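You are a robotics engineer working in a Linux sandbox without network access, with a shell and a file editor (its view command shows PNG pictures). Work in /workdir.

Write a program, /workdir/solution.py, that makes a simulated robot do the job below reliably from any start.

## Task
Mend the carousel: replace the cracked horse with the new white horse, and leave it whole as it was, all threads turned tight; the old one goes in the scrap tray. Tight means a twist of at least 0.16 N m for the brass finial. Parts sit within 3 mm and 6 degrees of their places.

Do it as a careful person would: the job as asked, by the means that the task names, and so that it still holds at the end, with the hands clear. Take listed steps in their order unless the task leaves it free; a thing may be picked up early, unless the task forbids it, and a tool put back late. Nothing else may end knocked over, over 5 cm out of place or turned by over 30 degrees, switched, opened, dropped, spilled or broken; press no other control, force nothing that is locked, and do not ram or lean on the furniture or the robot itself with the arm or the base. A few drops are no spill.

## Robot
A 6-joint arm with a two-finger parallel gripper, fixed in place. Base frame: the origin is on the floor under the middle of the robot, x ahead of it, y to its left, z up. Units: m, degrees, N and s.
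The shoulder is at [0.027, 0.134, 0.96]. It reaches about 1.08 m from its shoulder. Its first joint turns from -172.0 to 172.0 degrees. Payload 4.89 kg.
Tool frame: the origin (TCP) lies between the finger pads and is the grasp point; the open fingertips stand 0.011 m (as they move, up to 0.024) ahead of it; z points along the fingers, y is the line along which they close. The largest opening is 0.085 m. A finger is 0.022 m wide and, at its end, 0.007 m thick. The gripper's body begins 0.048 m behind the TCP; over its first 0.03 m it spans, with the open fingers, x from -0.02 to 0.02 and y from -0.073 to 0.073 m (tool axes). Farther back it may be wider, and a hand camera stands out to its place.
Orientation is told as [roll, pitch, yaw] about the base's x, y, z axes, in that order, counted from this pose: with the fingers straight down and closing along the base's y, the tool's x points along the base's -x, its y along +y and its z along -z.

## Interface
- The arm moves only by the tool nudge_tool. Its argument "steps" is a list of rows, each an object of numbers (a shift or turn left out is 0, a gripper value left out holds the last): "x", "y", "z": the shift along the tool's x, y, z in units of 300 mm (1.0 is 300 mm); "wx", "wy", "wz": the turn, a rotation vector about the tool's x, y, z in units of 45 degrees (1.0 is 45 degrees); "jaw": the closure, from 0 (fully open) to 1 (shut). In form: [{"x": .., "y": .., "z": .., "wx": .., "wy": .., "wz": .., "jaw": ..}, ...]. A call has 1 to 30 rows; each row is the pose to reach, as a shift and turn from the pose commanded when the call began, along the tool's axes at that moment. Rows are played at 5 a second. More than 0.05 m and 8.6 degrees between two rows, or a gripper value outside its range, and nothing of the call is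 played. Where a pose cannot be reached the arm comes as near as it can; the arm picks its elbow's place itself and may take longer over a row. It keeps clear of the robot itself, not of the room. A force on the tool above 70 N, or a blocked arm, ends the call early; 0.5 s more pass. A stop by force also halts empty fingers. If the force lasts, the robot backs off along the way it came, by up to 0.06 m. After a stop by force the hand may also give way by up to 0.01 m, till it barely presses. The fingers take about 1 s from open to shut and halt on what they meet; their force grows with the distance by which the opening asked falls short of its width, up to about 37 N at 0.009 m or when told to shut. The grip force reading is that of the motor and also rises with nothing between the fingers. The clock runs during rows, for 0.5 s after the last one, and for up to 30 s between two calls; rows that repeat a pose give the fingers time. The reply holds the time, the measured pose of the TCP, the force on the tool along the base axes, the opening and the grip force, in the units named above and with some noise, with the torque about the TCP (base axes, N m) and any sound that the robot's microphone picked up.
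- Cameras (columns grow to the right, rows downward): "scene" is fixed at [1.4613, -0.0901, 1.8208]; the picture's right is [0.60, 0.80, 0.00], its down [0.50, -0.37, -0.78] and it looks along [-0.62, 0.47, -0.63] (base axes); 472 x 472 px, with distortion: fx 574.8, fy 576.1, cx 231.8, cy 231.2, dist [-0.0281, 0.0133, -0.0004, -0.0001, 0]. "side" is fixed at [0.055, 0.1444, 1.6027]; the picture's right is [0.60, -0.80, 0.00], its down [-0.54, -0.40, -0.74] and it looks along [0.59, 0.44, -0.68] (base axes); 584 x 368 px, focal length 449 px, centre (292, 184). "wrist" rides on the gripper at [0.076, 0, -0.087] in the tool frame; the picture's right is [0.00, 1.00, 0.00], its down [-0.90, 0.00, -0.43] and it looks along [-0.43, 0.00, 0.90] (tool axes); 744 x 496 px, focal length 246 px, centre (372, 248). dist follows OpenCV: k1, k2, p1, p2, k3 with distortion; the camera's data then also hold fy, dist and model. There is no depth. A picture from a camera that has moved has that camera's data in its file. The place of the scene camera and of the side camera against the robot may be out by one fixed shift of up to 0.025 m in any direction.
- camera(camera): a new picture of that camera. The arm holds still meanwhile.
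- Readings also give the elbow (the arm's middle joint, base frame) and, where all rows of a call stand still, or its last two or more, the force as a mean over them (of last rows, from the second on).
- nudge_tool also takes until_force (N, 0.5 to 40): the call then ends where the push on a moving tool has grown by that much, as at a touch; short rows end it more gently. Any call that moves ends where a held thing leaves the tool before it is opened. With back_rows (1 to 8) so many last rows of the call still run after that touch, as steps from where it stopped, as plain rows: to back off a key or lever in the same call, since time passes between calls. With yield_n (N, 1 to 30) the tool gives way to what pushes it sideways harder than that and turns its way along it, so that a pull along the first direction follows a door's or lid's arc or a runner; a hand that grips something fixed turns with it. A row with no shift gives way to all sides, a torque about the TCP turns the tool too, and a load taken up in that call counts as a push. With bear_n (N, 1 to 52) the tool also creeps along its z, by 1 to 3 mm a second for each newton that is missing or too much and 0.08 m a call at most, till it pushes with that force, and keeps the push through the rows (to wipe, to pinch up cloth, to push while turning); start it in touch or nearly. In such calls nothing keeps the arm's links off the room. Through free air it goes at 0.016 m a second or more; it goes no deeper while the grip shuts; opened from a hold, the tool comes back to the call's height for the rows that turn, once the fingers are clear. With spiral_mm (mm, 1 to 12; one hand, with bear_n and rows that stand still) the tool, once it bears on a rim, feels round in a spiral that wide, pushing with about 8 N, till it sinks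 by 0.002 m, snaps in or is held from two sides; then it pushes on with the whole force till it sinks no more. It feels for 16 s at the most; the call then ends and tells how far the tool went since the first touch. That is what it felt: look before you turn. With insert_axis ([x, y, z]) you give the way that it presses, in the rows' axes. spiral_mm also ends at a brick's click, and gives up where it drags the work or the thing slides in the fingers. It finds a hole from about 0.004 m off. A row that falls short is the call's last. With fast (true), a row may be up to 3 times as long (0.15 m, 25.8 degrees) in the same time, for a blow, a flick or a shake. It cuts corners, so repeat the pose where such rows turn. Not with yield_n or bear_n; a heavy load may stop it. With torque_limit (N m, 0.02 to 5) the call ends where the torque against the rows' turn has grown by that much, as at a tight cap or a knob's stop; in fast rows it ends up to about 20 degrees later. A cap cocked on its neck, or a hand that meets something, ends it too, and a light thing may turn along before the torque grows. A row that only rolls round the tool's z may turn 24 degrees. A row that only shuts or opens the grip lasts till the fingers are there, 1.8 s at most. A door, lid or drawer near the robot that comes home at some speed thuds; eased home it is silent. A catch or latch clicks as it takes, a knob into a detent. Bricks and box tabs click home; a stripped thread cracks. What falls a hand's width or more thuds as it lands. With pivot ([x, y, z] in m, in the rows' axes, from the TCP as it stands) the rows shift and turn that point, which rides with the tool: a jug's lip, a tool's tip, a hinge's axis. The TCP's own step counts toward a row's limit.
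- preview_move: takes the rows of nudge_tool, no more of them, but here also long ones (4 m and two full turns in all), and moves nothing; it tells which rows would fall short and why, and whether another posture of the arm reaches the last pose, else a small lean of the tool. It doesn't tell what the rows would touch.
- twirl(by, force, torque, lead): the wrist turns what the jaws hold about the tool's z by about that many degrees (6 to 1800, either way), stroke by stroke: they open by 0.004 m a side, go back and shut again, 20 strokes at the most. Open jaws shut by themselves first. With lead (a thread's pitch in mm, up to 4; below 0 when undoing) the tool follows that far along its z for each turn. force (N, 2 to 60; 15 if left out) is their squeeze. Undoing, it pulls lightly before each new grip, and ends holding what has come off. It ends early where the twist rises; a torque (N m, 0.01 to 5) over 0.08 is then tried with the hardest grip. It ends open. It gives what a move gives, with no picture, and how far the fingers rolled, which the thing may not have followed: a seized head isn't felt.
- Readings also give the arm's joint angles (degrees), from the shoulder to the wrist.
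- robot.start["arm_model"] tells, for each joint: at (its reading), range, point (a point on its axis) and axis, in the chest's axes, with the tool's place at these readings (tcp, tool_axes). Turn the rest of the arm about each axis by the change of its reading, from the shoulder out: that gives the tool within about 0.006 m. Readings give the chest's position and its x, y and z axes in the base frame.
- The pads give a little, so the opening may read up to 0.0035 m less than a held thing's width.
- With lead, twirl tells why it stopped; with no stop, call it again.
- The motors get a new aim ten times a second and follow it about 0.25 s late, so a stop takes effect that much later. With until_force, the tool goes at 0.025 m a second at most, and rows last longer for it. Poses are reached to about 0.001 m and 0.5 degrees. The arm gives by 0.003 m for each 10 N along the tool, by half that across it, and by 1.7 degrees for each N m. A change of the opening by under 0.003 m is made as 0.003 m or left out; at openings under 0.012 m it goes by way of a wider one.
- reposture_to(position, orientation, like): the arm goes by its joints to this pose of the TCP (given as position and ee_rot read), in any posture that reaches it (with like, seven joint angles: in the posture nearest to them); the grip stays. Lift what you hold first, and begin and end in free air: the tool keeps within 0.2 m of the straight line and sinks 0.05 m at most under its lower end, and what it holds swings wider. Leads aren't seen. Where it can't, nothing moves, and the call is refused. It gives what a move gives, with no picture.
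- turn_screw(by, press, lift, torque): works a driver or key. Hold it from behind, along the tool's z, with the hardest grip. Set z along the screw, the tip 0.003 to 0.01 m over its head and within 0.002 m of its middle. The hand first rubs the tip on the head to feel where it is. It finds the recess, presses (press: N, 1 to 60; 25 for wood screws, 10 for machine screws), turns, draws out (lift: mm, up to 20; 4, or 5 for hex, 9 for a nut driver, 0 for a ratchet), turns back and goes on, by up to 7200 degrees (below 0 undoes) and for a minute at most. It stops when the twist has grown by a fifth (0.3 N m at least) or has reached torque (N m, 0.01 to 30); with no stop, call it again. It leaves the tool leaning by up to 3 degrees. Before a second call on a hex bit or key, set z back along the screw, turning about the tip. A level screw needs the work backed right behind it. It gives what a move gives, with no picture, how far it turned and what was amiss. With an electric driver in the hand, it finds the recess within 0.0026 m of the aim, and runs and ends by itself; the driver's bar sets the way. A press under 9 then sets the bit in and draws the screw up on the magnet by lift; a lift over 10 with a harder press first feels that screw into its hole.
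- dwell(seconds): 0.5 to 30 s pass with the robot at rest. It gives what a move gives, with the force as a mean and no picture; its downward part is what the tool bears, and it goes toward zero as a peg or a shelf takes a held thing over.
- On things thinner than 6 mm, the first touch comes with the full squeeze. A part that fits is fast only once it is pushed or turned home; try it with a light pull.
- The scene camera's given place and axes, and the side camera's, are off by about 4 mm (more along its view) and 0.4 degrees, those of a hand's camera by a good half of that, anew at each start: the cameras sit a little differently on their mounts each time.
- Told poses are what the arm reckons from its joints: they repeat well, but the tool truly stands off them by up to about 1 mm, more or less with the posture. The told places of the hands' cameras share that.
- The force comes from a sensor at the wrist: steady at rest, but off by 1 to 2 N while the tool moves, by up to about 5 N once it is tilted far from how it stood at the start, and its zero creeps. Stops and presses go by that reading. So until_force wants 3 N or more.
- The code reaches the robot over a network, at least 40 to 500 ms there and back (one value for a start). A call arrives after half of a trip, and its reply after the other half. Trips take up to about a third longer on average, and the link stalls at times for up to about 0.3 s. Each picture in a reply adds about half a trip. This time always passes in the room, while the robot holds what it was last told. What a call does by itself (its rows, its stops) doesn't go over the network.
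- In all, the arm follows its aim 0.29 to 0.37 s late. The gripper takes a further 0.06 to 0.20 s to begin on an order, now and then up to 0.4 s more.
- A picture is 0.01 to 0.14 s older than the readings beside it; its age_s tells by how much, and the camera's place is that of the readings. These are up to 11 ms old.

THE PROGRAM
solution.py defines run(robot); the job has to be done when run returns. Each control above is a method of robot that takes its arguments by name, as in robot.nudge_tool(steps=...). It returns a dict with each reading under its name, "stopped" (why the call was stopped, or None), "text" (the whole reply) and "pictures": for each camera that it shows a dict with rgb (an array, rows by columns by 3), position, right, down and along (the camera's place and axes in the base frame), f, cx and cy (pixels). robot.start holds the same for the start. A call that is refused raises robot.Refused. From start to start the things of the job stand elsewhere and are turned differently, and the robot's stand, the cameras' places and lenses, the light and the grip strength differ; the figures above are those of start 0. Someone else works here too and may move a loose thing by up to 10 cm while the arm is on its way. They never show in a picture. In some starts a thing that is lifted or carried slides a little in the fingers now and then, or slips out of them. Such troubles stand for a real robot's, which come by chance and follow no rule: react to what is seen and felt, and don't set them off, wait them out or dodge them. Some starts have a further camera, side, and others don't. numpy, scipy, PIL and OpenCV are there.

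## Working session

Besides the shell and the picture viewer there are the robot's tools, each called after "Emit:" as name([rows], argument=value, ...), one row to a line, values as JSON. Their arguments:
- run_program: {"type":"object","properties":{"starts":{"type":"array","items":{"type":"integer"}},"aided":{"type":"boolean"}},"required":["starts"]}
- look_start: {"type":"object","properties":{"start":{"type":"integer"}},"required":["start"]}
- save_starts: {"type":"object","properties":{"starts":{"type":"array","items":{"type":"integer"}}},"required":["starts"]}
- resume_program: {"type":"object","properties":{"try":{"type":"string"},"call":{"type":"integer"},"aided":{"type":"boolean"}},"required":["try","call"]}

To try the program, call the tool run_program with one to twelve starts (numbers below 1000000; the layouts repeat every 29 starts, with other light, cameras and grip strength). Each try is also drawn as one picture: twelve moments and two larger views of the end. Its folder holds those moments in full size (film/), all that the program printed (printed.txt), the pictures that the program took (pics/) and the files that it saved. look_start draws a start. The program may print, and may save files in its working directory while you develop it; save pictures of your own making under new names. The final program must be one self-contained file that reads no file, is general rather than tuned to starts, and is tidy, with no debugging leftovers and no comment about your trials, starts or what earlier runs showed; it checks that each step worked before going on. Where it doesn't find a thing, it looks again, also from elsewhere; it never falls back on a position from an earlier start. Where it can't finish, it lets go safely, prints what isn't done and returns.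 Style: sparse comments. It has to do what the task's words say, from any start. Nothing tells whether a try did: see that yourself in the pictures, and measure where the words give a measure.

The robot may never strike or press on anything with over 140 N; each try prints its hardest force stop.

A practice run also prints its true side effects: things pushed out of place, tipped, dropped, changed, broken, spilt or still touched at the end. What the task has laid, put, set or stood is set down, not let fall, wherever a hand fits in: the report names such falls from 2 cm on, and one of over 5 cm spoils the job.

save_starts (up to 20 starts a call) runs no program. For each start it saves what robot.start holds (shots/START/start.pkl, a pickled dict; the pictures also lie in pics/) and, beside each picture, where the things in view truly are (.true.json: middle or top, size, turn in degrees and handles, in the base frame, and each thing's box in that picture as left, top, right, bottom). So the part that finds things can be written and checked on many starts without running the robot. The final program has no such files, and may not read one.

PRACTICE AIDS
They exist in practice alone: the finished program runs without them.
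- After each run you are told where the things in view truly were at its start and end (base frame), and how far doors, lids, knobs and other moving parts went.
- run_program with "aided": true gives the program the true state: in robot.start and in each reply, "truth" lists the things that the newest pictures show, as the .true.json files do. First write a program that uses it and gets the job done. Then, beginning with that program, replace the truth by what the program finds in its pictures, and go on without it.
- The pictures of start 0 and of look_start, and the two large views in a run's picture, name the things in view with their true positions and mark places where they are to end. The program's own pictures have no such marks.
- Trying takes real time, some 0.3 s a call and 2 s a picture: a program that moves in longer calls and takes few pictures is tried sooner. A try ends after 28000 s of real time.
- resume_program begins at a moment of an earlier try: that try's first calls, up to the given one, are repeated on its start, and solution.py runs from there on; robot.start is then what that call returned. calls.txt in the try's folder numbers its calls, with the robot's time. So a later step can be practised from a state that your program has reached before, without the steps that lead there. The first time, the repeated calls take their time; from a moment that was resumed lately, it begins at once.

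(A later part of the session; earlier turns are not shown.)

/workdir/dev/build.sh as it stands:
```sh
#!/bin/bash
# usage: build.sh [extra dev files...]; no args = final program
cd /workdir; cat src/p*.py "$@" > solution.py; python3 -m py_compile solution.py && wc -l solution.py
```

```bash
cd /workdir; cat src/p5_job.py
```

```text
# ---------------------------------------------------------------- handling the parts

CRUISE, CARRY = 1.06, TABLE + 0.064
FINIAL_TCP, HUB_PINCH, POLE_PINCH = 0.0259, 0.0425, 0.093
NUDGES = 0.0013 * np.vstack([np.zeros((2, 3)), heading(np.array([0, 180, 90, 270])),
                             1.6 * heading(np.array([45, 225, 135, 315]))])


def finial_grip(point, yaw):
    return hand(point + FINIAL_TCP * EZ, yaw)


def hub_grip(point, yaw):
    return backed(hand(point + HUB_PINCH * EZ, yaw, 15), fingertips(HUB_WIDTH))


def pole_grip(horse, swing, tilt):
    return backed(hand(horse(POLE_PINCH * EZ), horse.yaw + 90 + swing, tilt), 0.015)


def low_grips(part, floor, askew):
    """Grips on a fallen part, closing across its axis or askew by those angles."""
    pinch, tip = part.pose(part.pinch * EZ), bearing(part.pose.R[:, 2])
    for swing in askew:
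        for side, tilt in ((0, -40), (0, -55), (180, 25), (0, -20), (180, 0), (0, 0), (0, 25), (180, -20), (180, -40)):
            cos, sin, _ = heading(abs(tilt))
            depth = min(0.011, (pinch[2] - floor - 0.002 - 0.011 * sin) / cos)
            yield backed(hand(pinch, tip + swing + side, tilt), fingertips(part.width) - depth)


class Bench:
    """The arm, the things on the sideboard, and ways to find, take and place them."""

    def __init__(self, robot):
        self.arm = Arm(robot)
        self.base = Part('carousel', base_model, base_guesses, 90)
        self.block = Part('block', block_model, block_guesses, 90)
        self.tray = Part('tray', tray_model, tray_guesses, 90, 0.45)
        skirt = [(*(57 * heading(angle))[:2], 18, 19) for angle in range(0, 360, 20)]
        self.canopy = Loose('canopy', canopy_model, HUB_WIDTH, skirt + [(0, 0, 30, 30)],
                            guesses=canopy_guesses, period=60)
        self.finial = Loose('finial', finial_model, FINIAL_WIDTH, [(0, 0, 12, 15)], fallen_finial,
                            FINIAL_GRIP / 2, doubt=0.0025, guesses=finial_guesses, period=0.01, least=0.45)
        body = [(0, 0, 7, 7), (0, 0, 25, 7), (0, 0, 90, 7)] + [(x, 0, z, 11) for x in (-20, 0, 20) for z in (40, 60)]
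        self.old, self.new = (Loose(name, horse_model, POLE_WIDTH, body, fallen_horse, 0.086, least=0.5)
                              for name in ('cracked horse', 'new horse'))
        self.centre = self.room = self.held = self.grasp = None
        self.tried = []

    # ---- what stands where

    def obstacles(self, *without):
        clouds = {self.base: np.vstack([disc(self.centre, CANOPY_RADIUS, 0.16), disc(self.centre, 0.02, ROD_TOP)]),
                  self.tray: slab(self.tray.pose, TRAY_HALF, TRAY_TOP, TRAY_FLOOR),
                  self.block: slab(self.block.pose, BLOCK_HALF, BLOCK_TOP, BLOCK_TOP),
                  self.new: disc(self.new.pose.p if self.new.pose else self.block.pose.p, 0.03, 0.107)}
        for part, radius, height in ((self.canopy, CANOPY_RADIUS, HUB_TOP), (self.finial, 0.02, FINIAL_HEIGHT)):
            if part.pose and part.pose.p[2] < TABLE + 0.03:
                clouds[part] = disc(part.pose.p, radius, height)
        return np.vstack([self.room.obstacles()] +
                         [cloud for part, cloud in clouds.items() if part not in (self.held, *without)])

    def floor(self, point):
        """The height at which a thing would lie there, or None off the sideboard."""
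        for part, half, height in ((self.tray, TRAY_HALF, TRAY_FLOOR), (self.block, BLOCK_HALF, BLOCK_TOP)):
            if np.abs(part.pose.inv()(point)[:2]).max() < half:
                return TABLE + height
        if gap(point, self.centre) < CANOPY_RADIUS:
            return TABLE + DECK - 0.002
        return TABLE if self.room.holds(point) else None

    def parking(self, part, radius, grip, taken=np.zeros((0, 3))):
        """The best free spot for a part, and the hand's yaw there."""
        obstacles = self.obstacles(part)
        free = self.room.free(np.vstack([obstacles, taken]))[::3, ::3] - radius
        best, spot = -1.0, None
        for xy, margin in zip(self.room.chart.xy[::3, ::3][free > 0], free[free > 0]):
            point = at_height(xy, TABLE)
            for swing in (0, 30, -30):
                yaw, cost = outward(point) + swing, 0.04 * gap(point, self.centre) + 0.00003 * abs(swing)
                if min(0.025, margin) - cost > best:
                    room = min(0.025, margin, ease(grip(point, yaw), obstacles, part.width + 0.016))
                    if room > 0 and room - cost > best:
                        best, spot = room - cost, (point, yaw)
        if spot is None:
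            raise Trouble(f'there is no room for the {part.name}')
        return spot

    # ---- getting about and looking

    def travel(self, target, opening=None, height=CRUISE):
        arm, way = self.arm, []
        if gap(arm.tool.p, target.p) > 0.02:
            for end in (arm.tool, target):
                if end.p[2] < height - 0.003:
                    way += [eased(Pose(at_height(end.p, height), end.R))] * 2
        arm.go(*way, target, opening=opening)

    def carry(self, *poses, past=()):
        """Takes the held part along the poses, no higher than what stands on the way calls for."""
        arm, part = self.arm, self.held
        load = np.c_[self.grasp(part.balls[:, :3]), part.balls[:, 3]]
        balls, obstacles = np.vstack([hand_balls(part.width), load]), self.obstacles(*past)
        way = [arm.aim] + [from_state(state) for state in waypoints([arm.aim, *poses], 0.025, 15)]
        heights = []
        for tool in way:
            bottom = (tool(load[:, :3])[:, 2] - load[:, 3]).min() - TABLE
            for lift in np.linspace(0.02, ROD_TOP + 0.007, 18) - bottom:
                if clearance(raised(tool, lift), obstacles, balls) > 0.012:
                    break
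            heights.append(tool.p[2] + lift)
        heights = np.array([max(heights[max(k - 1, 0):k + 2]) for k in range(len(way))])
        heights = np.minimum(np.maximum.accumulate(heights), np.maximum.accumulate(heights[::-1])[::-1])
        heights[0], heights[-1] = max(heights[0], way[0].p[2]), max(heights[-1], way[-1].p[2])
        arm.go(*(Pose(at_height(tool.p, z), tool.R) for tool, z in zip(way, heights)), way[-1], pace=0.03)

    def look(self):
        view = self.arm.look()
        if self.held:
            self.check_grip()
            self.held.pose = self.held.in_hand(view, self.arm.tool @ self.grasp)
            self.grasp = self.arm.tool.inv() @ self.held.pose
        return view

    def overviews(self):
        away = outward(self.centre)
        for back, side, z in ((0.12, 0, 1.17), (0.12, 0.18, 1.17), (0.14, -0.18, 1.17), (0.22, 0, 1.26)):
            point = self.centre - back * heading(away) + side * heading(away + 90)
            yield eased(hand(at_height(point, z), outward(point) + 20))

    def close_ups(self, point, distance):
        """Stances with a view of the point, the roomiest first."""
        obstacles = self.obstacles()
        stances = [backed(hand(point, outward(point) + swing, tilt), distance)
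                   for tilt in (10, 28, -10) for swing in (0, 50, -50, 100, -100)]
        margins = [min(ease(stance, obstacles, 0.045), 0.02) for stance in stances]
        return [stances[k] for k in np.argsort(np.negative(margins), kind='stable') if margins[k] > 0]

    def search(self, part):
        for stance in self.overviews():
            self.travel(stance, None if self.held else FULL_OPENING)
            view = self.arm.look()
            if part.spot(view, self.centre):
                return view
        raise Trouble(f'the {part.name} is not found')

    def sight(self, part, stance, opening=None, height=CRUISE):
        """Goes to the stance that belongs to the part's place, until the part is seen to be there."""
        for _ in range(5):
            before = part.pose
            self.travel(stance(), opening, height)
            view = self.look()
            if not part.spot(view):
                self.search(part)
            elif gap(part.pose.p, before.p) < 0.008 and abs(wrap(part.pose.yaw - before.yaw)) < 10:
                return view
        raise Trouble(f'the {part.name} does not stay put')

    def locate(self, part):
        """Finds the finial or a horse wherever it has come to rest, and gets a close look at it."""
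        last = at_height(part.pose(part.pinch / 2 * EZ), TABLE)
        above = self.close_ups(last, 0.17)
        for stance in above[:1] + list(self.overviews()) + above[1:4]:
            self.travel(stance, 0.045)
            view = self.look()
            self.room.see(view)
            found = part.fallen(view, last, self.floor)
            for near in self.close_ups(found(part.pinch / 2 * EZ), 0.08)[:3] if found else ():
                self.travel(near, 0.045, self.arm.tool.p[2] if gap(near.p, stance.p) < 0.06 else CRUISE)
                pose = part.fallen(self.look(), found.p, self.floor)
                if pose and gap(pose.p, found.p) < 0.06:
                    part.pose = pose
                    return
        raise Trouble(f'the {part.name} is not found')

    # ---- holding

    def check_grip(self):
        if self.arm.width < 0.4 * self.held.width:
            part, self.held = self.held, None
            part.pose = self.arm.tool @ self.grasp
            raise Trouble(f'the {part.name} is not in the fingers')

    def grip(self, part, tool, exact=True):
        arm = self.arm
        arm.settle(backed(tool, 0.02))
        if arm.touch(tool, 4.0, 0.005):
            arm.go(backed(tool, 0.03))
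            raise Trouble(f'the fingers met something on their way to the {part.name}')
        arm.settle(tool)
        arm.jaws(0.0)
        self.held, self.grasp = part, arm.tool.inv() @ part.pose
        self.grasp.p[1] *= part is not self.finial
        self.check_grip()
        if exact and abs(arm.width - part.width) > 0.0028:
            self.release()
            raise Trouble(f'the {part.name} is not gripped properly')

    def release(self):
        arm, part = self.arm, self.held
        part.pose, self.held = arm.tool @ self.grasp, None
        arm.jaws(part.width + 0.016)
        arm.go(eased(backed(arm.tool, 0.03)), pace=0.015)

    def tool_for(self, place):
        return place @ self.grasp.inv()

    def set_down(self, place):
        arm, tool = self.arm, self.tool_for(place)
        arm.go(raised(tool, 0.014), pace=0.02)
        if not arm.touch(raised(tool, -0.014)):
            raise Trouble(f'the {self.held.name} found nothing to rest on')
        self.check_grip()
        self.release()

    def park(self, grip, spot):
        point, yaw = spot
        self.carry(grip(point + 0.025 * EZ, yaw))
        self.look()
        self.set_down(upright(point, self.held.pose.yaw))

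    def seat(self, place, depth, holder):
        """Lowers the held part by depth into place(), feeling round where it lands on the rim."""
        arm, part = self.arm, self.held
        for nudge in NUDGES:
            arm.settle(raised(self.tool_for(Pose(place().p + nudge, place().R)), depth + 0.003))
            rest = arm.feel()
            for _ in range(4):
                arm.touch(raised(self.tool_for(Pose(place().p + nudge, place().R)), -0.004))
                push = at_height(arm.feel() - rest, 0)
                self.check_grip()
                if (arm.tool @ self.grasp).p[2] > place().p[2] + 0.0015:
                    self.look()
                left = (arm.tool @ self.grasp).p[2] - place().p[2]
                if left < (0.0015 if depth < 0.02 else 0.003):
                    return
                if left > depth - 0.003:
                    break
                nudge = nudge + 0.0005 * unit(push)
                arm.go(raised(self.tool_for(Pose(place().p + nudge, place().R)), left + 0.001), pace=0.005)
            arm.go(raised(arm.aim, depth + 0.005 - left), pace=0.01)
            holder.spot(self.look())
        raise Trouble(f'the {part.name} does not go in')

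    def pick_up(self, part, goals, askew=(0,), past=()):
        """Lifts a fallen part with a grip that suits the earliest of the goals, and gives that goal."""
        obstacles, opening = self.obstacles(part, *past), part.width + 0.012
        grips = [tool for tool in low_grips(part, self.floor(part.pose(part.pinch * EZ)) or TABLE, askew)
                 if not any(close(tool, other, 0.004, 10) for other in self.tried)]
        margins = [ease(tool, obstacles, opening) for tool in grips]
        for least, goal in ((least, goal) for least in (0.001, -0.006) for goal in goals):
            for tool, margin in zip(grips, margins):
                if margin > least and ease(goal @ part.pose.inv() @ tool, obstacles, opening) > 0.002:
                    self.tried.append(tool)
                    self.travel(backed(tool, 0.03), opening, min(CRUISE, self.arm.tool.p[2]))
                    self.grip(part, tool, exact=False)
                    self.arm.go(raised(self.arm.tool, 0.012), pace=0.006)
                    return goal
        raise Trouble(f'the {part.name} lies where the fingers cannot get at it')
```

```bash
cd /workdir; cat src/p6_steps.py; cat dev/hook.py
```

```text
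# ---------------------------------------------------------------- the job

STROKE, TIGHT, ATTEMPTS = 236.0, 0.22, 5
STROKE_RISE = PITCH * STROKE / 360


class Job(Bench):
    def __init__(self, robot):
        super().__init__(robot)
        self.rise, self.threaded, self.scrapped = 0.0, True, False
        self.sweep = self.socket = self.canopy_yaw = None

    def survey(self):
        """Finds everything, and calibrates the hand camera on the canopy."""
        arm, canopy = self.arm, self.canopy
        chart = Chart((0, 0), 1.0, 0.006)
        maps = [np.abs(stripe_map(chart, View(picture), TABLE + CANOPY_SEAT)).astype(np.float32)
                for picture in arm.robot.start['pictures'].values()]
        for cell in chart.peaks(sum(cv2.dilate(m, np.ones((9, 9))) + 0.3 * m for m in maps), 0.2, 0.0):
            self.centre = at_height(chart.xy[cell], TABLE)
            with suppress(Trouble):
                first = self.search(canopy)
                break
        else:
            raise Trouble('the carousel is not found')
        gains = CREAM / np.median(first.colours(canopy.pose(CREAM_STRIPES))[0], 0)
        first.rgb *= gains
        arm.balance *= gains
        facing, start = Room([first], canopy.pose.p).facing, canopy.pose
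        views = [self.sight(canopy, lambda: hand(canopy.pose.p + 0.1 * EZ - 0.08 * heading(facing), facing, 25), 0.045)]
        high = min(facing + STROKE / 2, joints(finial_grip(canopy.pose.p, facing))[1] + ROLL_LIMIT - 8)
        self.sweep = high - STROKE, high
        for yaw in np.linspace(high, high - STROKE, 3):
            views.append(self.sight(canopy, lambda: self.over_finial(yaw)))
        if gap(start.p, canopy.pose.p) > 0.008:
            raise Trouble('the carousel has been moved')
        guess = upright(at_height(canopy.pose.p, TABLE + CANOPY_SEAT), canopy.pose.yaw)
        canopy.pose = fit(canopy_model, [first] + views, guess, (0.005, 0.005, 0.001, 0, 3), (6, 4, 3, 2, 2, 2),
                          np.r_[[0.003] * 3, np.radians([0.4] * 3)])
        self.centre = at_height(canopy.pose.p, TABLE)
        self.room = Room(views[1:], self.centre)
        for part in (self.tray, self.block):
            if not any(part.spot(view, self.centre) for view in [first] + views):
                self.search(part)
        for point, radius in ((self.centre, 0.13), (self.tray.pose.p, 0.15), (self.block.pose.p, 0.1)):
            self.room.explain(point, radius)

    # ---- the finial

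    def over_finial(self, yaw):
        return finial_grip(self.canopy.pose((0, 0, HUB_TOP + 0.03)), yaw)

    def grip_on_rod(self, yaw):
        view = self.sight(self.canopy, lambda: self.over_finial(yaw), 0.045)
        self.centre = at_height(self.canopy.pose.p, TABLE)
        self.tray.spot(view)
        self.block.spot(view)
        self.finial.pose = upright(self.canopy.pose((0, 0, HUB_TOP + self.rise)))
        self.grip(self.finial, finial_grip(self.finial.pose.p, yaw))

    def regrip(self, yaw, opening):
        """Opens, goes round to that yaw on the carousel's axis, and closes to the opening."""
        arm = self.arm
        arm.jaws(FINIAL_WIDTH + 0.009)
        arm.roll(to_state(arm.aim)[5] - yaw)
        self.finial.pose = upright(self.canopy.pose((0, 0, HUB_TOP + self.rise)))
        arm.settle(finial_grip(self.finial.pose.p, yaw))
        arm.jaws(opening)
        self.grasp = arm.tool.inv() @ self.finial.pose
        self.grasp.p[1] = 0
        self.check_grip()

    def pull_test(self):
        """Tells whether the thread holds the finial."""
        arm = self.arm
        rest = arm.feel()
        arm.play([np.array([0, 0, -0.002, 0, 0, 0])] * 2)
        pull = rest[2] - arm.feel()[2]
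        self.check_grip()
        arm.play([np.array([0, 0, 0.002, 0, 0, 0])] * 2)
        return pull > 1.3

    def finial_spot(self):
        canopy = self.canopy
        on_column = canopy.pose.p[2] > TABLE + 0.05 and not self.scrapped
        kept = self.parking(canopy, CANOPY_RADIUS + 0.006, hub_grip)[0] if on_column else self.centre
        return self.parking(self.finial, 0.03, finial_grip, disc(kept, CANOPY_RADIUS, 0))

    def stand_finial(self):
        """Sees to it that the finial stands free on the sideboard; gives the yaw to take it with."""
        finial = self.finial
        for _ in range(6):
            self.locate(finial)
            obstacles = self.obstacles(finial)
            for yaw in outward(finial.pose.p) + np.array([0, 30, -30]):
                if finial.pose.lean < 10 and finial.pose.p[2] < TABLE + 0.002 \
                        and ease(finial_grip(finial.pose.p, yaw), obstacles, 0.045) > 0.002:
                    return yaw
            point = self.finial_spot()[0]
            yaws = self.room.facing + 180 + np.array(sorted(range(-180, 180, 30), key=abs))
            goals = [resting_finial(point, yaw, lean) for lean in (0, 20, 35, finial.pose.lean) for yaw in yaws]
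            goal = self.pick_up(finial, goals, (0, 25, -25, 55, -55, 90))
            self.carry(self.tool_for(raised(goal, 0.025)))
            self.set_down(goal)
        raise Trouble('the finial does not stand up')

    def remove_finial(self):
        arm, first = self.arm, self.sweep[0]
        if self.threaded:
            self.grip_on_rod(first)
            for _ in range(16):
                arm.roll(-STROKE, -STROKE_RISE)
                self.rise = min(self.rise + STROKE_RISE, THREAD)
                if self.rise == THREAD and not self.pull_test():
                    break
                self.regrip(first, 0.0)
            else:
                raise Trouble('the finial does not come off')
            self.threaded = False
            arm.go(raised(arm.aim, 0.012), pace=0.004)
        if self.held:
            self.look()
            self.park(finial_grip, self.finial_spot())
            if self.finial.spot(self.look()):
                return
        self.stand_finial()

    def start_thread(self):
        arm, finial, canopy = self.arm, self.finial, self.canopy
        if not self.held:
            yaw = self.stand_finial()
            self.sight(finial, lambda: finial_grip(finial.pose.p + 0.03 * EZ, yaw), 0.045, self.arm.tool.p[2])
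            self.grip(finial, finial_grip(finial.pose.p, yaw))
            arm.go(raised(arm.aim, 0.012), pace=0.006)
        for _ in range(3):
            before = canopy.pose
            self.carry(finial_grip(at_height(canopy.pose.p, TABLE + ROD_TOP + 0.012), self.room.facing))
            if not canopy.spot(self.look()):
                raise Trouble('the canopy is not seen')
            self.centre = at_height(canopy.pose.p, TABLE)
            if gap(before.p, canopy.pose.p) < 0.008:
                break
        turn = finial.pose.yaw
        self.seat(lambda: upright(canopy.pose((0, 0, ROD_TOP - CANOPY_SEAT - FINIAL_LEAD_IN)), turn),
                  FINIAL_LEAD_IN, canopy)
        self.rise = THREAD
        for _ in range(3):
            self.regrip(self.sweep[1], 0.0)
            arm.roll(STROKE, step=12.0, bear_n=4.0)
            if self.pull_test():
                self.rise, self.threaded = THREAD - STROKE_RISE, True
                return
        raise Trouble('the thread does not catch')

    def screw_on(self):
        arm = self.arm
        if self.threaded:
            self.grip_on_rod(self.room.facing)
        else:
            self.start_thread()
        for _ in range(16):
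            self.regrip(self.sweep[1], FINIAL_WIDTH - 0.0035)
            slow = self.rise < STROKE_RISE + 0.7 * PITCH
            stopped = arm.roll(STROKE, min(STROKE_RISE, self.rise), 9.0 if slow else 24.0, torque_limit=0.08)
            self.rise = max(self.rise - STROKE_RISE, 0.0)
            if stopped and slow:
                break
        self.rise = 0.0
        self.regrip(self.room.facing, 0.0)
        if not any('torque asked' in arm.twirl(by=180, torque=TIGHT, lead=1.0) for _ in range(3)):
            raise Trouble('the finial does not get tight')
        self.release()

    # ---- the canopy

    def take_canopy(self):
        canopy = self.canopy

        def grip():
            grips = [hub_grip(canopy.pose.p, outward(canopy.pose.p) + swing) for swing in (0, 30, -30, 60, -60)]
            obstacles = self.obstacles(canopy, self.base if canopy.pose.p[2] > TABLE + 0.05 else None)
            return max(grips, key=lambda tool: min(ease(tool, obstacles, 0.045), 0.005))

        view = self.sight(canopy, lambda: backed(grip(), 0.035), 0.045)
        self.tray.spot(view)
        self.block.spot(view)
        on_column = canopy.pose.p[2] > TABLE + 0.05
        if on_column:
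            self.centre, self.canopy_yaw = at_height(canopy.pose.p, TABLE), self.canopy_yaw or canopy.pose.yaw
        self.grip(canopy, grip())
        self.arm.go(raised(self.arm.aim, ROD_TOP - CANOPY_SEAT + 0.008 if on_column else 0.02), pace=0.01)

    def remove_canopy(self):
        if not self.held:
            self.take_canopy()
        self.look()
        self.park(hub_grip, self.parking(self.canopy, CANOPY_RADIUS + 0.006, hub_grip))
        if not self.canopy.spot(self.look()):
            raise Trouble('the canopy does not stand on the sideboard')

    def close_canopy(self):
        arm, canopy = self.arm, self.canopy
        if not self.held:
            self.take_canopy()
        self.look()
        turn = canopy.pose.yaw - to_state(arm.tool)[5] + outward(self.centre)
        turn += wrap(self.canopy_yaw - turn, 60)

        def place():
            return upright(self.base.pose(CANOPY_SEAT * EZ), turn)

        self.carry(self.tool_for(raised(place(), ROD_TOP - CANOPY_SEAT + 0.01)))
        self.look()
        self.seat(place, ROD_TOP - CANOPY_SEAT - CANOPY_BORE, self.base)
        self.release()
        if not canopy.spot(self.look()) or np.linalg.norm(canopy.pose.p - place().p) > 0.003:
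            raise Trouble('the canopy does not sit on its column')

    # ---- the horses

    def place(self):
        return socket_pose(self.base.pose, self.socket)

    def find_cracked(self):
        base, facing = self.base, self.room.facing
        for swing in (0, 50, -50):
            self.travel(hand(at_height(self.centre - 0.07 * heading(facing + swing), 1.04), facing + swing, 20), 0.02)
            view = self.look()
            if not base.spot(view, self.centre):
                view = self.search(base)
            self.centre = at_height(base.pose.p, TABLE)
            tans = [tanness(view, socket_pose(base.pose, k)) for k in range(4)]
            if max(tans) > 0.3:
                self.socket = int(np.argmax(tans))
                return
        raise Trouble('no horse looks cracked')

    def in_socket(self, horse):
        """Looks at the socket from close by, and tells whether that horse stands in it."""
        view = self.sight(self.base, lambda: backed(pole_grip(self.place(), 0, 35), 0.035), 0.02)
        self.centre = at_height(self.base.pose.p, TABLE)
        found = horse.match(view, self.place(), 1.5)
        tan = tanness(view, self.place()) * (1 if horse is self.old else -1)
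        if found and tan > 0.2 and horse_likeness(view, found) > 0.5 and close(found, self.place(), 0.003, 8):
            horse.pose = found
            return True
        return False

    def round_carousel(self, target):
        """Carries a horse to the target, on an arc that keeps it off the carousel."""
        ends = []
        for tool in (self.arm.tool, target):
            offset = (tool @ self.grasp).p - self.centre
            ends.append(np.r_[gap(offset, (0, 0)), bearing(offset), offset[2], to_state(tool)])
        ends[1][1] = ends[0][1] + wrap(ends[1][1] - ends[0][1])
        way = []
        for radius, angle, z, *state in np.linspace(*ends, 7)[1:]:
            R = from_state(np.array(state)).R
            way.append(Pose(self.centre + radius * heading(angle) + z * EZ - R @ self.grasp.p, R))
        self.carry(*way, past=[self.base])

    def beds(self, side, lean):
        """Poses of a horse that lies in the tray."""
        return [resting_horse(self.tray.pose((0, 0, TRAY_FLOOR)) - 0.012 * heading(yaw), yaw, side, lean)
                for yaw in self.room.facing + 180 + np.array(sorted(range(-180, 180, 15), key=abs))]

    def scrap_old(self):
        arm, old, tray = self.arm, self.old, self.tray
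        if not self.held and not self.scrapped and self.in_socket(old):
            self.grip(old, pole_grip(old.pose, 0, 35))
            arm.go(raised(arm.aim, CARRY - old.pose.p[2]), pace=0.006)
            tray.spot(self.look())
            arm.go(Pose(arm.aim.p + 0.06 * unit(at_height(old.pose.p - self.centre, 0)), arm.aim.R), pace=0.03)
        elif not self.held:
            old.pose = old.pose or self.place()
            self.locate(old)
            if self.scrapped and self.in_tray(old.pose):
                return
            self.pick_up(old, self.beds(-np.sign(old.pose.R[2, 1]), 90))
        standing = (arm.tool @ self.grasp).lean < 45
        side = np.sign(self.grasp.R[2, 1])

        def bed():
            obstacles = self.obstacles(tray)
            return max(self.beds(side, 78 if standing else 90),
                       key=lambda pose: min(ease(self.tool_for(pose), obstacles, 0.02), 0.015))

        for _ in range(4):
            before = tray.pose
            if standing:
                self.round_carousel(self.tool_for(upright(at_height(tray.pose.p, CARRY), self.room.facing - 90)))
            else:
                self.carry(self.tool_for(raised(bed(), 0.045)))
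            if not tray.spot(self.look()):
                self.search(tray)
            elif gap(before.p, tray.pose.p) < 0.01:
                break
        goal = bed()
        self.carry(self.tool_for(raised(goal, 0.03)))
        self.look()
        self.set_down(goal)
        self.scrapped = True
        found = fallen_horse(self.look(), tray.pose.p, self.floor)
        if not found or not self.in_tray(found):
            raise Trouble('the cracked horse is not seen in the tray')

    def in_tray(self, horse):
        ends = self.tray.pose.inv()(horse([(0, 0, 0), (0, 0, POLE_TOP)]))
        return np.abs(ends[:, :2]).max() < TRAY_HALF and ends[:, 2].max() < TRAY_TOP

    def take_new(self):
        """Takes the new horse off its block. Tells whether it stood there."""
        arm, new, block = self.arm, self.new, self.block

        def aloof():
            away = outward(block.pose.p)
            return eased(hand(at_height(block.pose.p - 0.06 * heading(away), 1.02), away + 20, 15))

        view = self.sight(block, aloof, 0.02)
        stand = max((upright(BLOCK_SEAT * EZ, 90 * k) for k in range(4)),
                    key=lambda pose: horse_likeness(view, block.pose @ pose))
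        if horse_likeness(view, block.pose @ stand) < 0.5:
            return False
        obstacles = self.obstacles(new)

        def margin(choice):
            here, there = (pole_grip(pose, *choice) for pose in (block.pose @ stand, self.place()))
            return min(0.012, ease(here, obstacles, 0.02), spare(there), spare(raised(there, 0.03)))

        choice = max(((swing, tilt) for tilt in (25, 35, 10) for swing in (0, -15, 15, -30, 30, -45, 45)), key=margin)
        view = self.sight(block, lambda: backed(pole_grip(block.pose @ stand, *choice), 0.035), height=0.99)
        found = new.match(view, block.pose @ stand, 1.5)
        if not found:
            return False
        new.pose = found
        self.grip(new, pole_grip(new.pose, *choice))
        arm.go(raised(arm.aim, 0.02), pace=0.006)
        return True

    def stand_new(self):
        """Puts the new horse back on its block after a fall, or else where it can be gripped for that."""
        new, block = self.new, self.block
        new.pose = new.pose or block.pose
        self.locate(new)
        yaws = sorted(block.pose.yaw + 90 * np.arange(4), key=lambda yaw: abs(wrap(yaw + 90 - outward(block.pose.p))))
        goals = [upright(block.pose(BLOCK_SEAT * EZ), yaw) for yaw in yaws]
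        with suppress(Trouble):
            point = self.parking(new, 0.055, finial_grip)[0]
            goals += [resting_horse(point, self.room.facing + 180 + swing, -np.sign(new.pose.R[2, 1]))
                      for swing in (0, 40, -40, 80, -80)]
        goal = self.pick_up(new, goals)
        self.carry(self.tool_for(raised(goal, 0.03)))
        if goal.lean > 45:
            self.set_down(goal)
        else:
            stand = block.pose.inv() @ goal
            block.spot(self.look())
            self.seat(lambda: block.pose @ stand, PEG, block)
            self.release()

    def fit_new(self):
        arm, new, base = self.arm, self.new, self.base
        for _ in range(4):
            if self.held or self.take_new():
                break
            if self.in_socket(new):
                return
            self.stand_new()
        else:
            raise Trouble('the new horse cannot be taken')
        base.spot(self.look())
        for _ in range(3):
            self.centre = at_height(base.pose.p, TABLE)
            self.round_carousel(self.tool_for(self.place() @ upright((0, -0.06, CARRY - TABLE - DECK))))
            if not base.spot(self.look()):
                self.search(base)
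            elif gap(self.centre, base.pose.p) < 0.008:
                break
        arm.go(self.tool_for(raised(self.place(), CARRY - TABLE - DECK)), pace=0.02)
        base.spot(self.look())
        self.seat(self.place, PEG, base)
        self.release()
        if not self.in_socket(new):
            raise Trouble('the new horse does not sit in its socket')

    # ---- when a step has failed

    def recover(self):
        """Gets the hand into free air; it keeps what it holds, unless the thread holds that too."""
        arm = self.arm
        arm.feel(2.0)
        with suppress(Trouble):
            if self.held is self.finial and self.threaded:
                self.release()
            elif self.held:
                self.check_grip()
        if not self.held:
            arm.jaws(max(arm.width, 0.02) + 0.004 * (arm.width < 0.04))
        arm.go(eased(raised(arm.aim, 0.03)), pace=0.01)

    def finish(self):
        """Puts down what is still held, and takes the hand away."""
        with suppress(Trouble):
            if self.held:
                part, grasp = self.held, self.grasp
                point = self.parking(part, 0.08 if part is self.canopy else 0.05, finial_grip)[0]
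                yaw, side = self.room.facing + 180, np.sign(grasp.R[2, 1])
                goal = resting_horse(point, yaw, side, 78) if part in (self.old, self.new) else \
                    upright(point, (self.arm.tool @ grasp).yaw)
                self.carry(self.tool_for(raised(goal, 0.025)))
                self.set_down(goal)
        with suppress(Trouble):
            if self.centre is not None:
                self.travel(next(self.overviews()))


def run(robot):
    job = Job(robot)
    steps = [(job.survey, 'find the parts'), (job.remove_finial, 'take the finial off'),
             (job.remove_canopy, 'take the canopy off'), (job.find_cracked, 'find the cracked horse'),
             (job.scrap_old, 'lay the cracked horse in the tray'), (job.fit_new, 'fit the new horse'),
             (job.close_canopy, 'put the canopy back'), (job.screw_on, 'screw the finial tight')]
    failures = 0
    while steps and failures < ATTEMPTS:
        step, task = steps[0]
        try:
            step()
            steps, failures = steps[1:], 0
        except (Trouble, robot.Refused) as trouble:
            failures += 1
            print(f'Could not {task}: {trouble}.')
            with suppress(Trouble, robot.Refused):
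                job.recover()
    with suppress(robot.Refused):
        job.finish()
    print('Not done: ' + '; '.join(task for _, task in steps) + '.' if steps else 'The carousel is mended.')


# ======== dev hook
import pickle as _pickle, sys as _sys, time as _time
def _ps(p): return '%s yaw %.1f lean %.1f sup %.2f' % (np.round(p.p * 1000, 1), p.yaw, p.lean, getattr(p, 'support', -1))
_n = [0]; _truth = [None]; _calls = [0]
def _who():
    f = _sys._getframe(2); out = []
    while f:
        if f.f_code.co_name not in ('run', '<module>', '<lambda>', '<listcomp>', '<genexpr>') and not f.f_code.co_name.startswith('_') and f.f_globals is globals(): out.append(f.f_code.co_name)
        f = f.f_back
    return '.'.join(n for n in out[::-1] if n not in ('follow', 'play', 'note'))
_note = Arm.note
def _note2(self, reply, aim=None):
    _note(self, reply, aim)
    r = reply
    if 'pictures' not in r or not r['pictures']:
        extra = [l for l in r['text'].split('\n') if not any(l.startswith(k) for k in ('time', 'position', 'ee_rot', 'force', 'mean force', 'torque', 'width', 'grasp_force', 'joint', 'elbow', 'chest', 'stopped'))]
        print('  #%d %.1f %s %s %s F%s T%.2f w%.4f g%.0f q6 %.0f %s %s' % (_calls[0], r['time'], _who(), r['position'], r['ee_rot'], r.get('mean force', r['force']), r['torque'][2], r['width'], r['grasp_force'], r['joint angles'][-1], (r['stopped'] or '').split(';')[0].replace('the force on the tool changed by as much as was asked', 'TOUCH'), extra or ''))
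    _calls[0] += 1
Arm.note = _note2
_look = Arm.look
def _look2(self):
    if not hasattr(self, '_cam'):
        self._cam = self.robot.camera
        def cam(**k):
            r = self._cam(**k); _calls[0] += 1; _truth[0] = r.get('truth'); return r
        self.robot.camera = cam
    v = _look(self); r = self.reply; v.name = 'v%02d' % _n[0]; _n[0] += 1
    pic = dict(self.picture)
    _pickle.dump(dict(pic=pic, truth=_truth[0], p=self.tool.p, R=self.tool.R, width=self.width, mount=self.mount.copy(), balance=self.balance.copy(), who=_who()), open(v.name + '.pkl', 'wb'))
    print('LOOK', v.name, '#%d' % (_calls[0] - 1), r['time'], _who(), r['position'], r['ee_rot'])
    return v
Arm.look = _look2
_KEY = {'canopy': 'striped canopy', 'carousel': 'carousel base', 'finial': 'brass finial', 'block': 'wooden block', 'tray': 'scrap tray', 'cracked horse': 'cracked horse', 'new horse': 'white horse'}
def _true(name, p):
    c = [t for t in _truth[0] or [] if t['name'] == _KEY[name]]
    if not c or p is None: return ''
    t = min(c, key=lambda t: gap(t.get('centre', t.get('top')), p.p))
    return ' TRUE %s yaw %s tilt %s z %s' % (t.get('centre', t.get('top')), t.get('yaw'), t.get('tilt'), t.get('foot_top_z'))
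_spot = Part.spot
def _spot2(self, view, *a, **k):
    ok = _spot(self, view, *a, **k)
    print('SPOT', self.name, getattr(view, 'name', ''), _ps(self.pose) if ok else 'NOT FOUND', _true(self.name, self.pose)); return ok
Part.spot = _spot2
_inh = Loose.in_hand
def _inh2(self, view, guess):
    p = _inh(self, view, guess)
    print('HAND', self.name, _ps(p) if p else None, 'moved', np.round((p.p - guess.p) * 1000, 1) if p else None, _true(self.name, p or guess)); return p
Loose.in_hand = _inh2
_match = Part.match
def _match2(self, view, guess, *a, **k):
    p = _match(self, view, guess, *a, **k)
    if 'horse' in self.name and p: print('MATCH', self.name, _ps(p), 'guess', _ps(guess), _true(self.name, guess))
    return p
Part.match = _match2
_survey = Job.survey
def _survey2(self):
    _survey(self)
    print('MOUNT', np.round(self.arm.mount[:3] * 1000, 2), np.round(np.degrees(self.arm.mount[3:]), 2), _ps(self.canopy.pose), 'facing', round(self.room.facing, 1), 'spots', getattr(self, 'canopy_spot', None), getattr(self, 'finial_spot', None))
Job.survey = _survey2
_job = [None]; _init = Job.__init__
def _init2(self, robot):
    _init(self, robot); _job[0] = self
    for part in (self.finial, self.old, self.new):
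        part.fallen = (lambda fn, part: lambda view, *a: _fallen(fn, part, view, *a))(part.fallen, part)
Job.__init__ = _init2
def _fallen(fn, part, view, *a):
    p = fn(view, *a); q = p and Pose(p((0, 0, 0.015 if 'finial' in part.name else 0.0505)))
    print('FALLEN', part.name, view.name, (_ps(p) + ' tip %.0f mid %s' % (bearing(p.R[:, 2]), np.round(q.p * 1000))) if p else None, _true(part.name, q or part.pose)); return p
_run = run
def run(robot):
    t0 = _time.process_time()
    try:
        _run(robot)
    finally:
        print('CPU %.0f' % (_time.process_time() - t0)); print(' ' * 1500)
```

```bash
cd /workdir; dev/build.sh dev/hook.py; cat dev/lib.py dev/jumps.py dev/summ.py
```

```text
1699 solution.py
import pickle, glob, json, sys, os
_src = ''.join(open(f).read() for f in sorted(glob.glob('/workdir/src/p*.py')))
exec(compile(_src, 'solution', 'exec'))
from dev.mont import mont
def ld(run, n): return pickle.load(open(f'/workdir/runs/{run}/{n}.pkl', 'rb'))
def view(run, n, mount=None):
    d = ld(run, n); v = View(d['pic'], d['width'], mount, d.get('balance', 1.0)); v.raw = d['pic']['rgb']; v.name = n; v.d = d; return v
def draw(v, model, pose, s=3, size=None, reach=2, flip=True):
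    rows = model(pose.inv()(v.eye)); P, tgt, nrm, ok, vis = find_edges(v, rows, pose, reach)
    uv = v.project(P); miss = np.abs(((tgt - uv) * nrm).sum(1))
    c = (uv.min(0) + uv.max(0)) / 2; h = size / 2 if size else (uv.max(0) - uv.min(0)).max() / 2 + 10
    if not size: s = 240 / h
    M = np.array([[s, 0, -(c[0] - h) * s], [0, s, -(c[1] - h) * s]])
    im = cv2.warpAffine(np.ascontiguousarray(v.raw[..., ::-1]), M, (int(2 * h * s),) * 2, flags=cv2.INTER_CUBIC)
    for p, o, m, vi in zip(uv, ok, miss, vis):
        q = M @ np.r_[p, 1]; cv2.circle(im, (int(q[0] * 8), int(q[1] * 8)), 12, (0, 255, 0) if o and m < 0.9 else (0, 0, 255) if vi else (255, 255, 0), -1, cv2.LINE_AA, 3)
    if flip: im = np.ascontiguousarray(im[::-1, ::-1])
    cv2.putText(im, v.name, (4, 18), 0, 0.6, (0, 255, 255), 2); return im
def ps(p): return '%s yaw %.2f lean %.2f sup %.2f' % (np.round(p.p * 1000, 2), p.yaw, p.lean, getattr(p, 'support', -1))
def views(run, mount=None):
    out = []
    for f in sorted(glob.glob(f'/workdir/runs/{run}/v*.pkl')):
        n = os.path.basename(f)[:-4]; d = ld(run, n); v = view(run, n, d['mount'] if mount is None else mount); out.append(v)
    return out
def tru(v, name):
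    return [t for t in v.d['truth'] or [] if t['name'] == name]
import sys,glob,pickle,numpy as np
for d in sorted(glob.glob(f'runs/{sys.argv[1]}_*'),key=lambda s:int(s.split('start')[1])):
    last={}
    for f in sorted(glob.glob(d+'/v*.pkl')):
        p=pickle.load(open(f,'rb'))
        for t in p['truth'] or []:
            if t['name'] in ('scrap tray','wooden block','carousel base','tissue box','leaflet') and 'centre' in t:
                c=np.array(t['centre']); o=last.get(t['name'])
                if o is not None and (np.linalg.norm(c-o[0])>0.0035 or abs(t['yaw']-o[1])>3): print(d[9:],t['name'],o[2],'->',f[-7:-4],p['who'][:30],np.round((c-o[0])*1000),t['yaw']-o[1])
                last[t['name']]=(c,t['yaw'],f[-7:-4]+' '+p['who'][:30])
import pickle,json,numpy as np,glob
for i in range(29):
    s=pickle.load(open(f'shots/{i}/start.pkl','rb'))
    th={}
    for f in glob.glob(f'shots/{i}/pics/*.true.json'):
        for t in json.load(open(f))['things']:
            th[(t['name'],tuple(t.get('centre',t.get('top'))))]=t
    print('==',i,s['position'],s['ee_rot'],s['joint angles'],s['chest position'],list(s['pictures']), s['arm_model']['point'][1])
    for k,t in sorted(th.items()): print('   ',k,t['size'],t['yaw'],t.get('foot_top_z'))
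```

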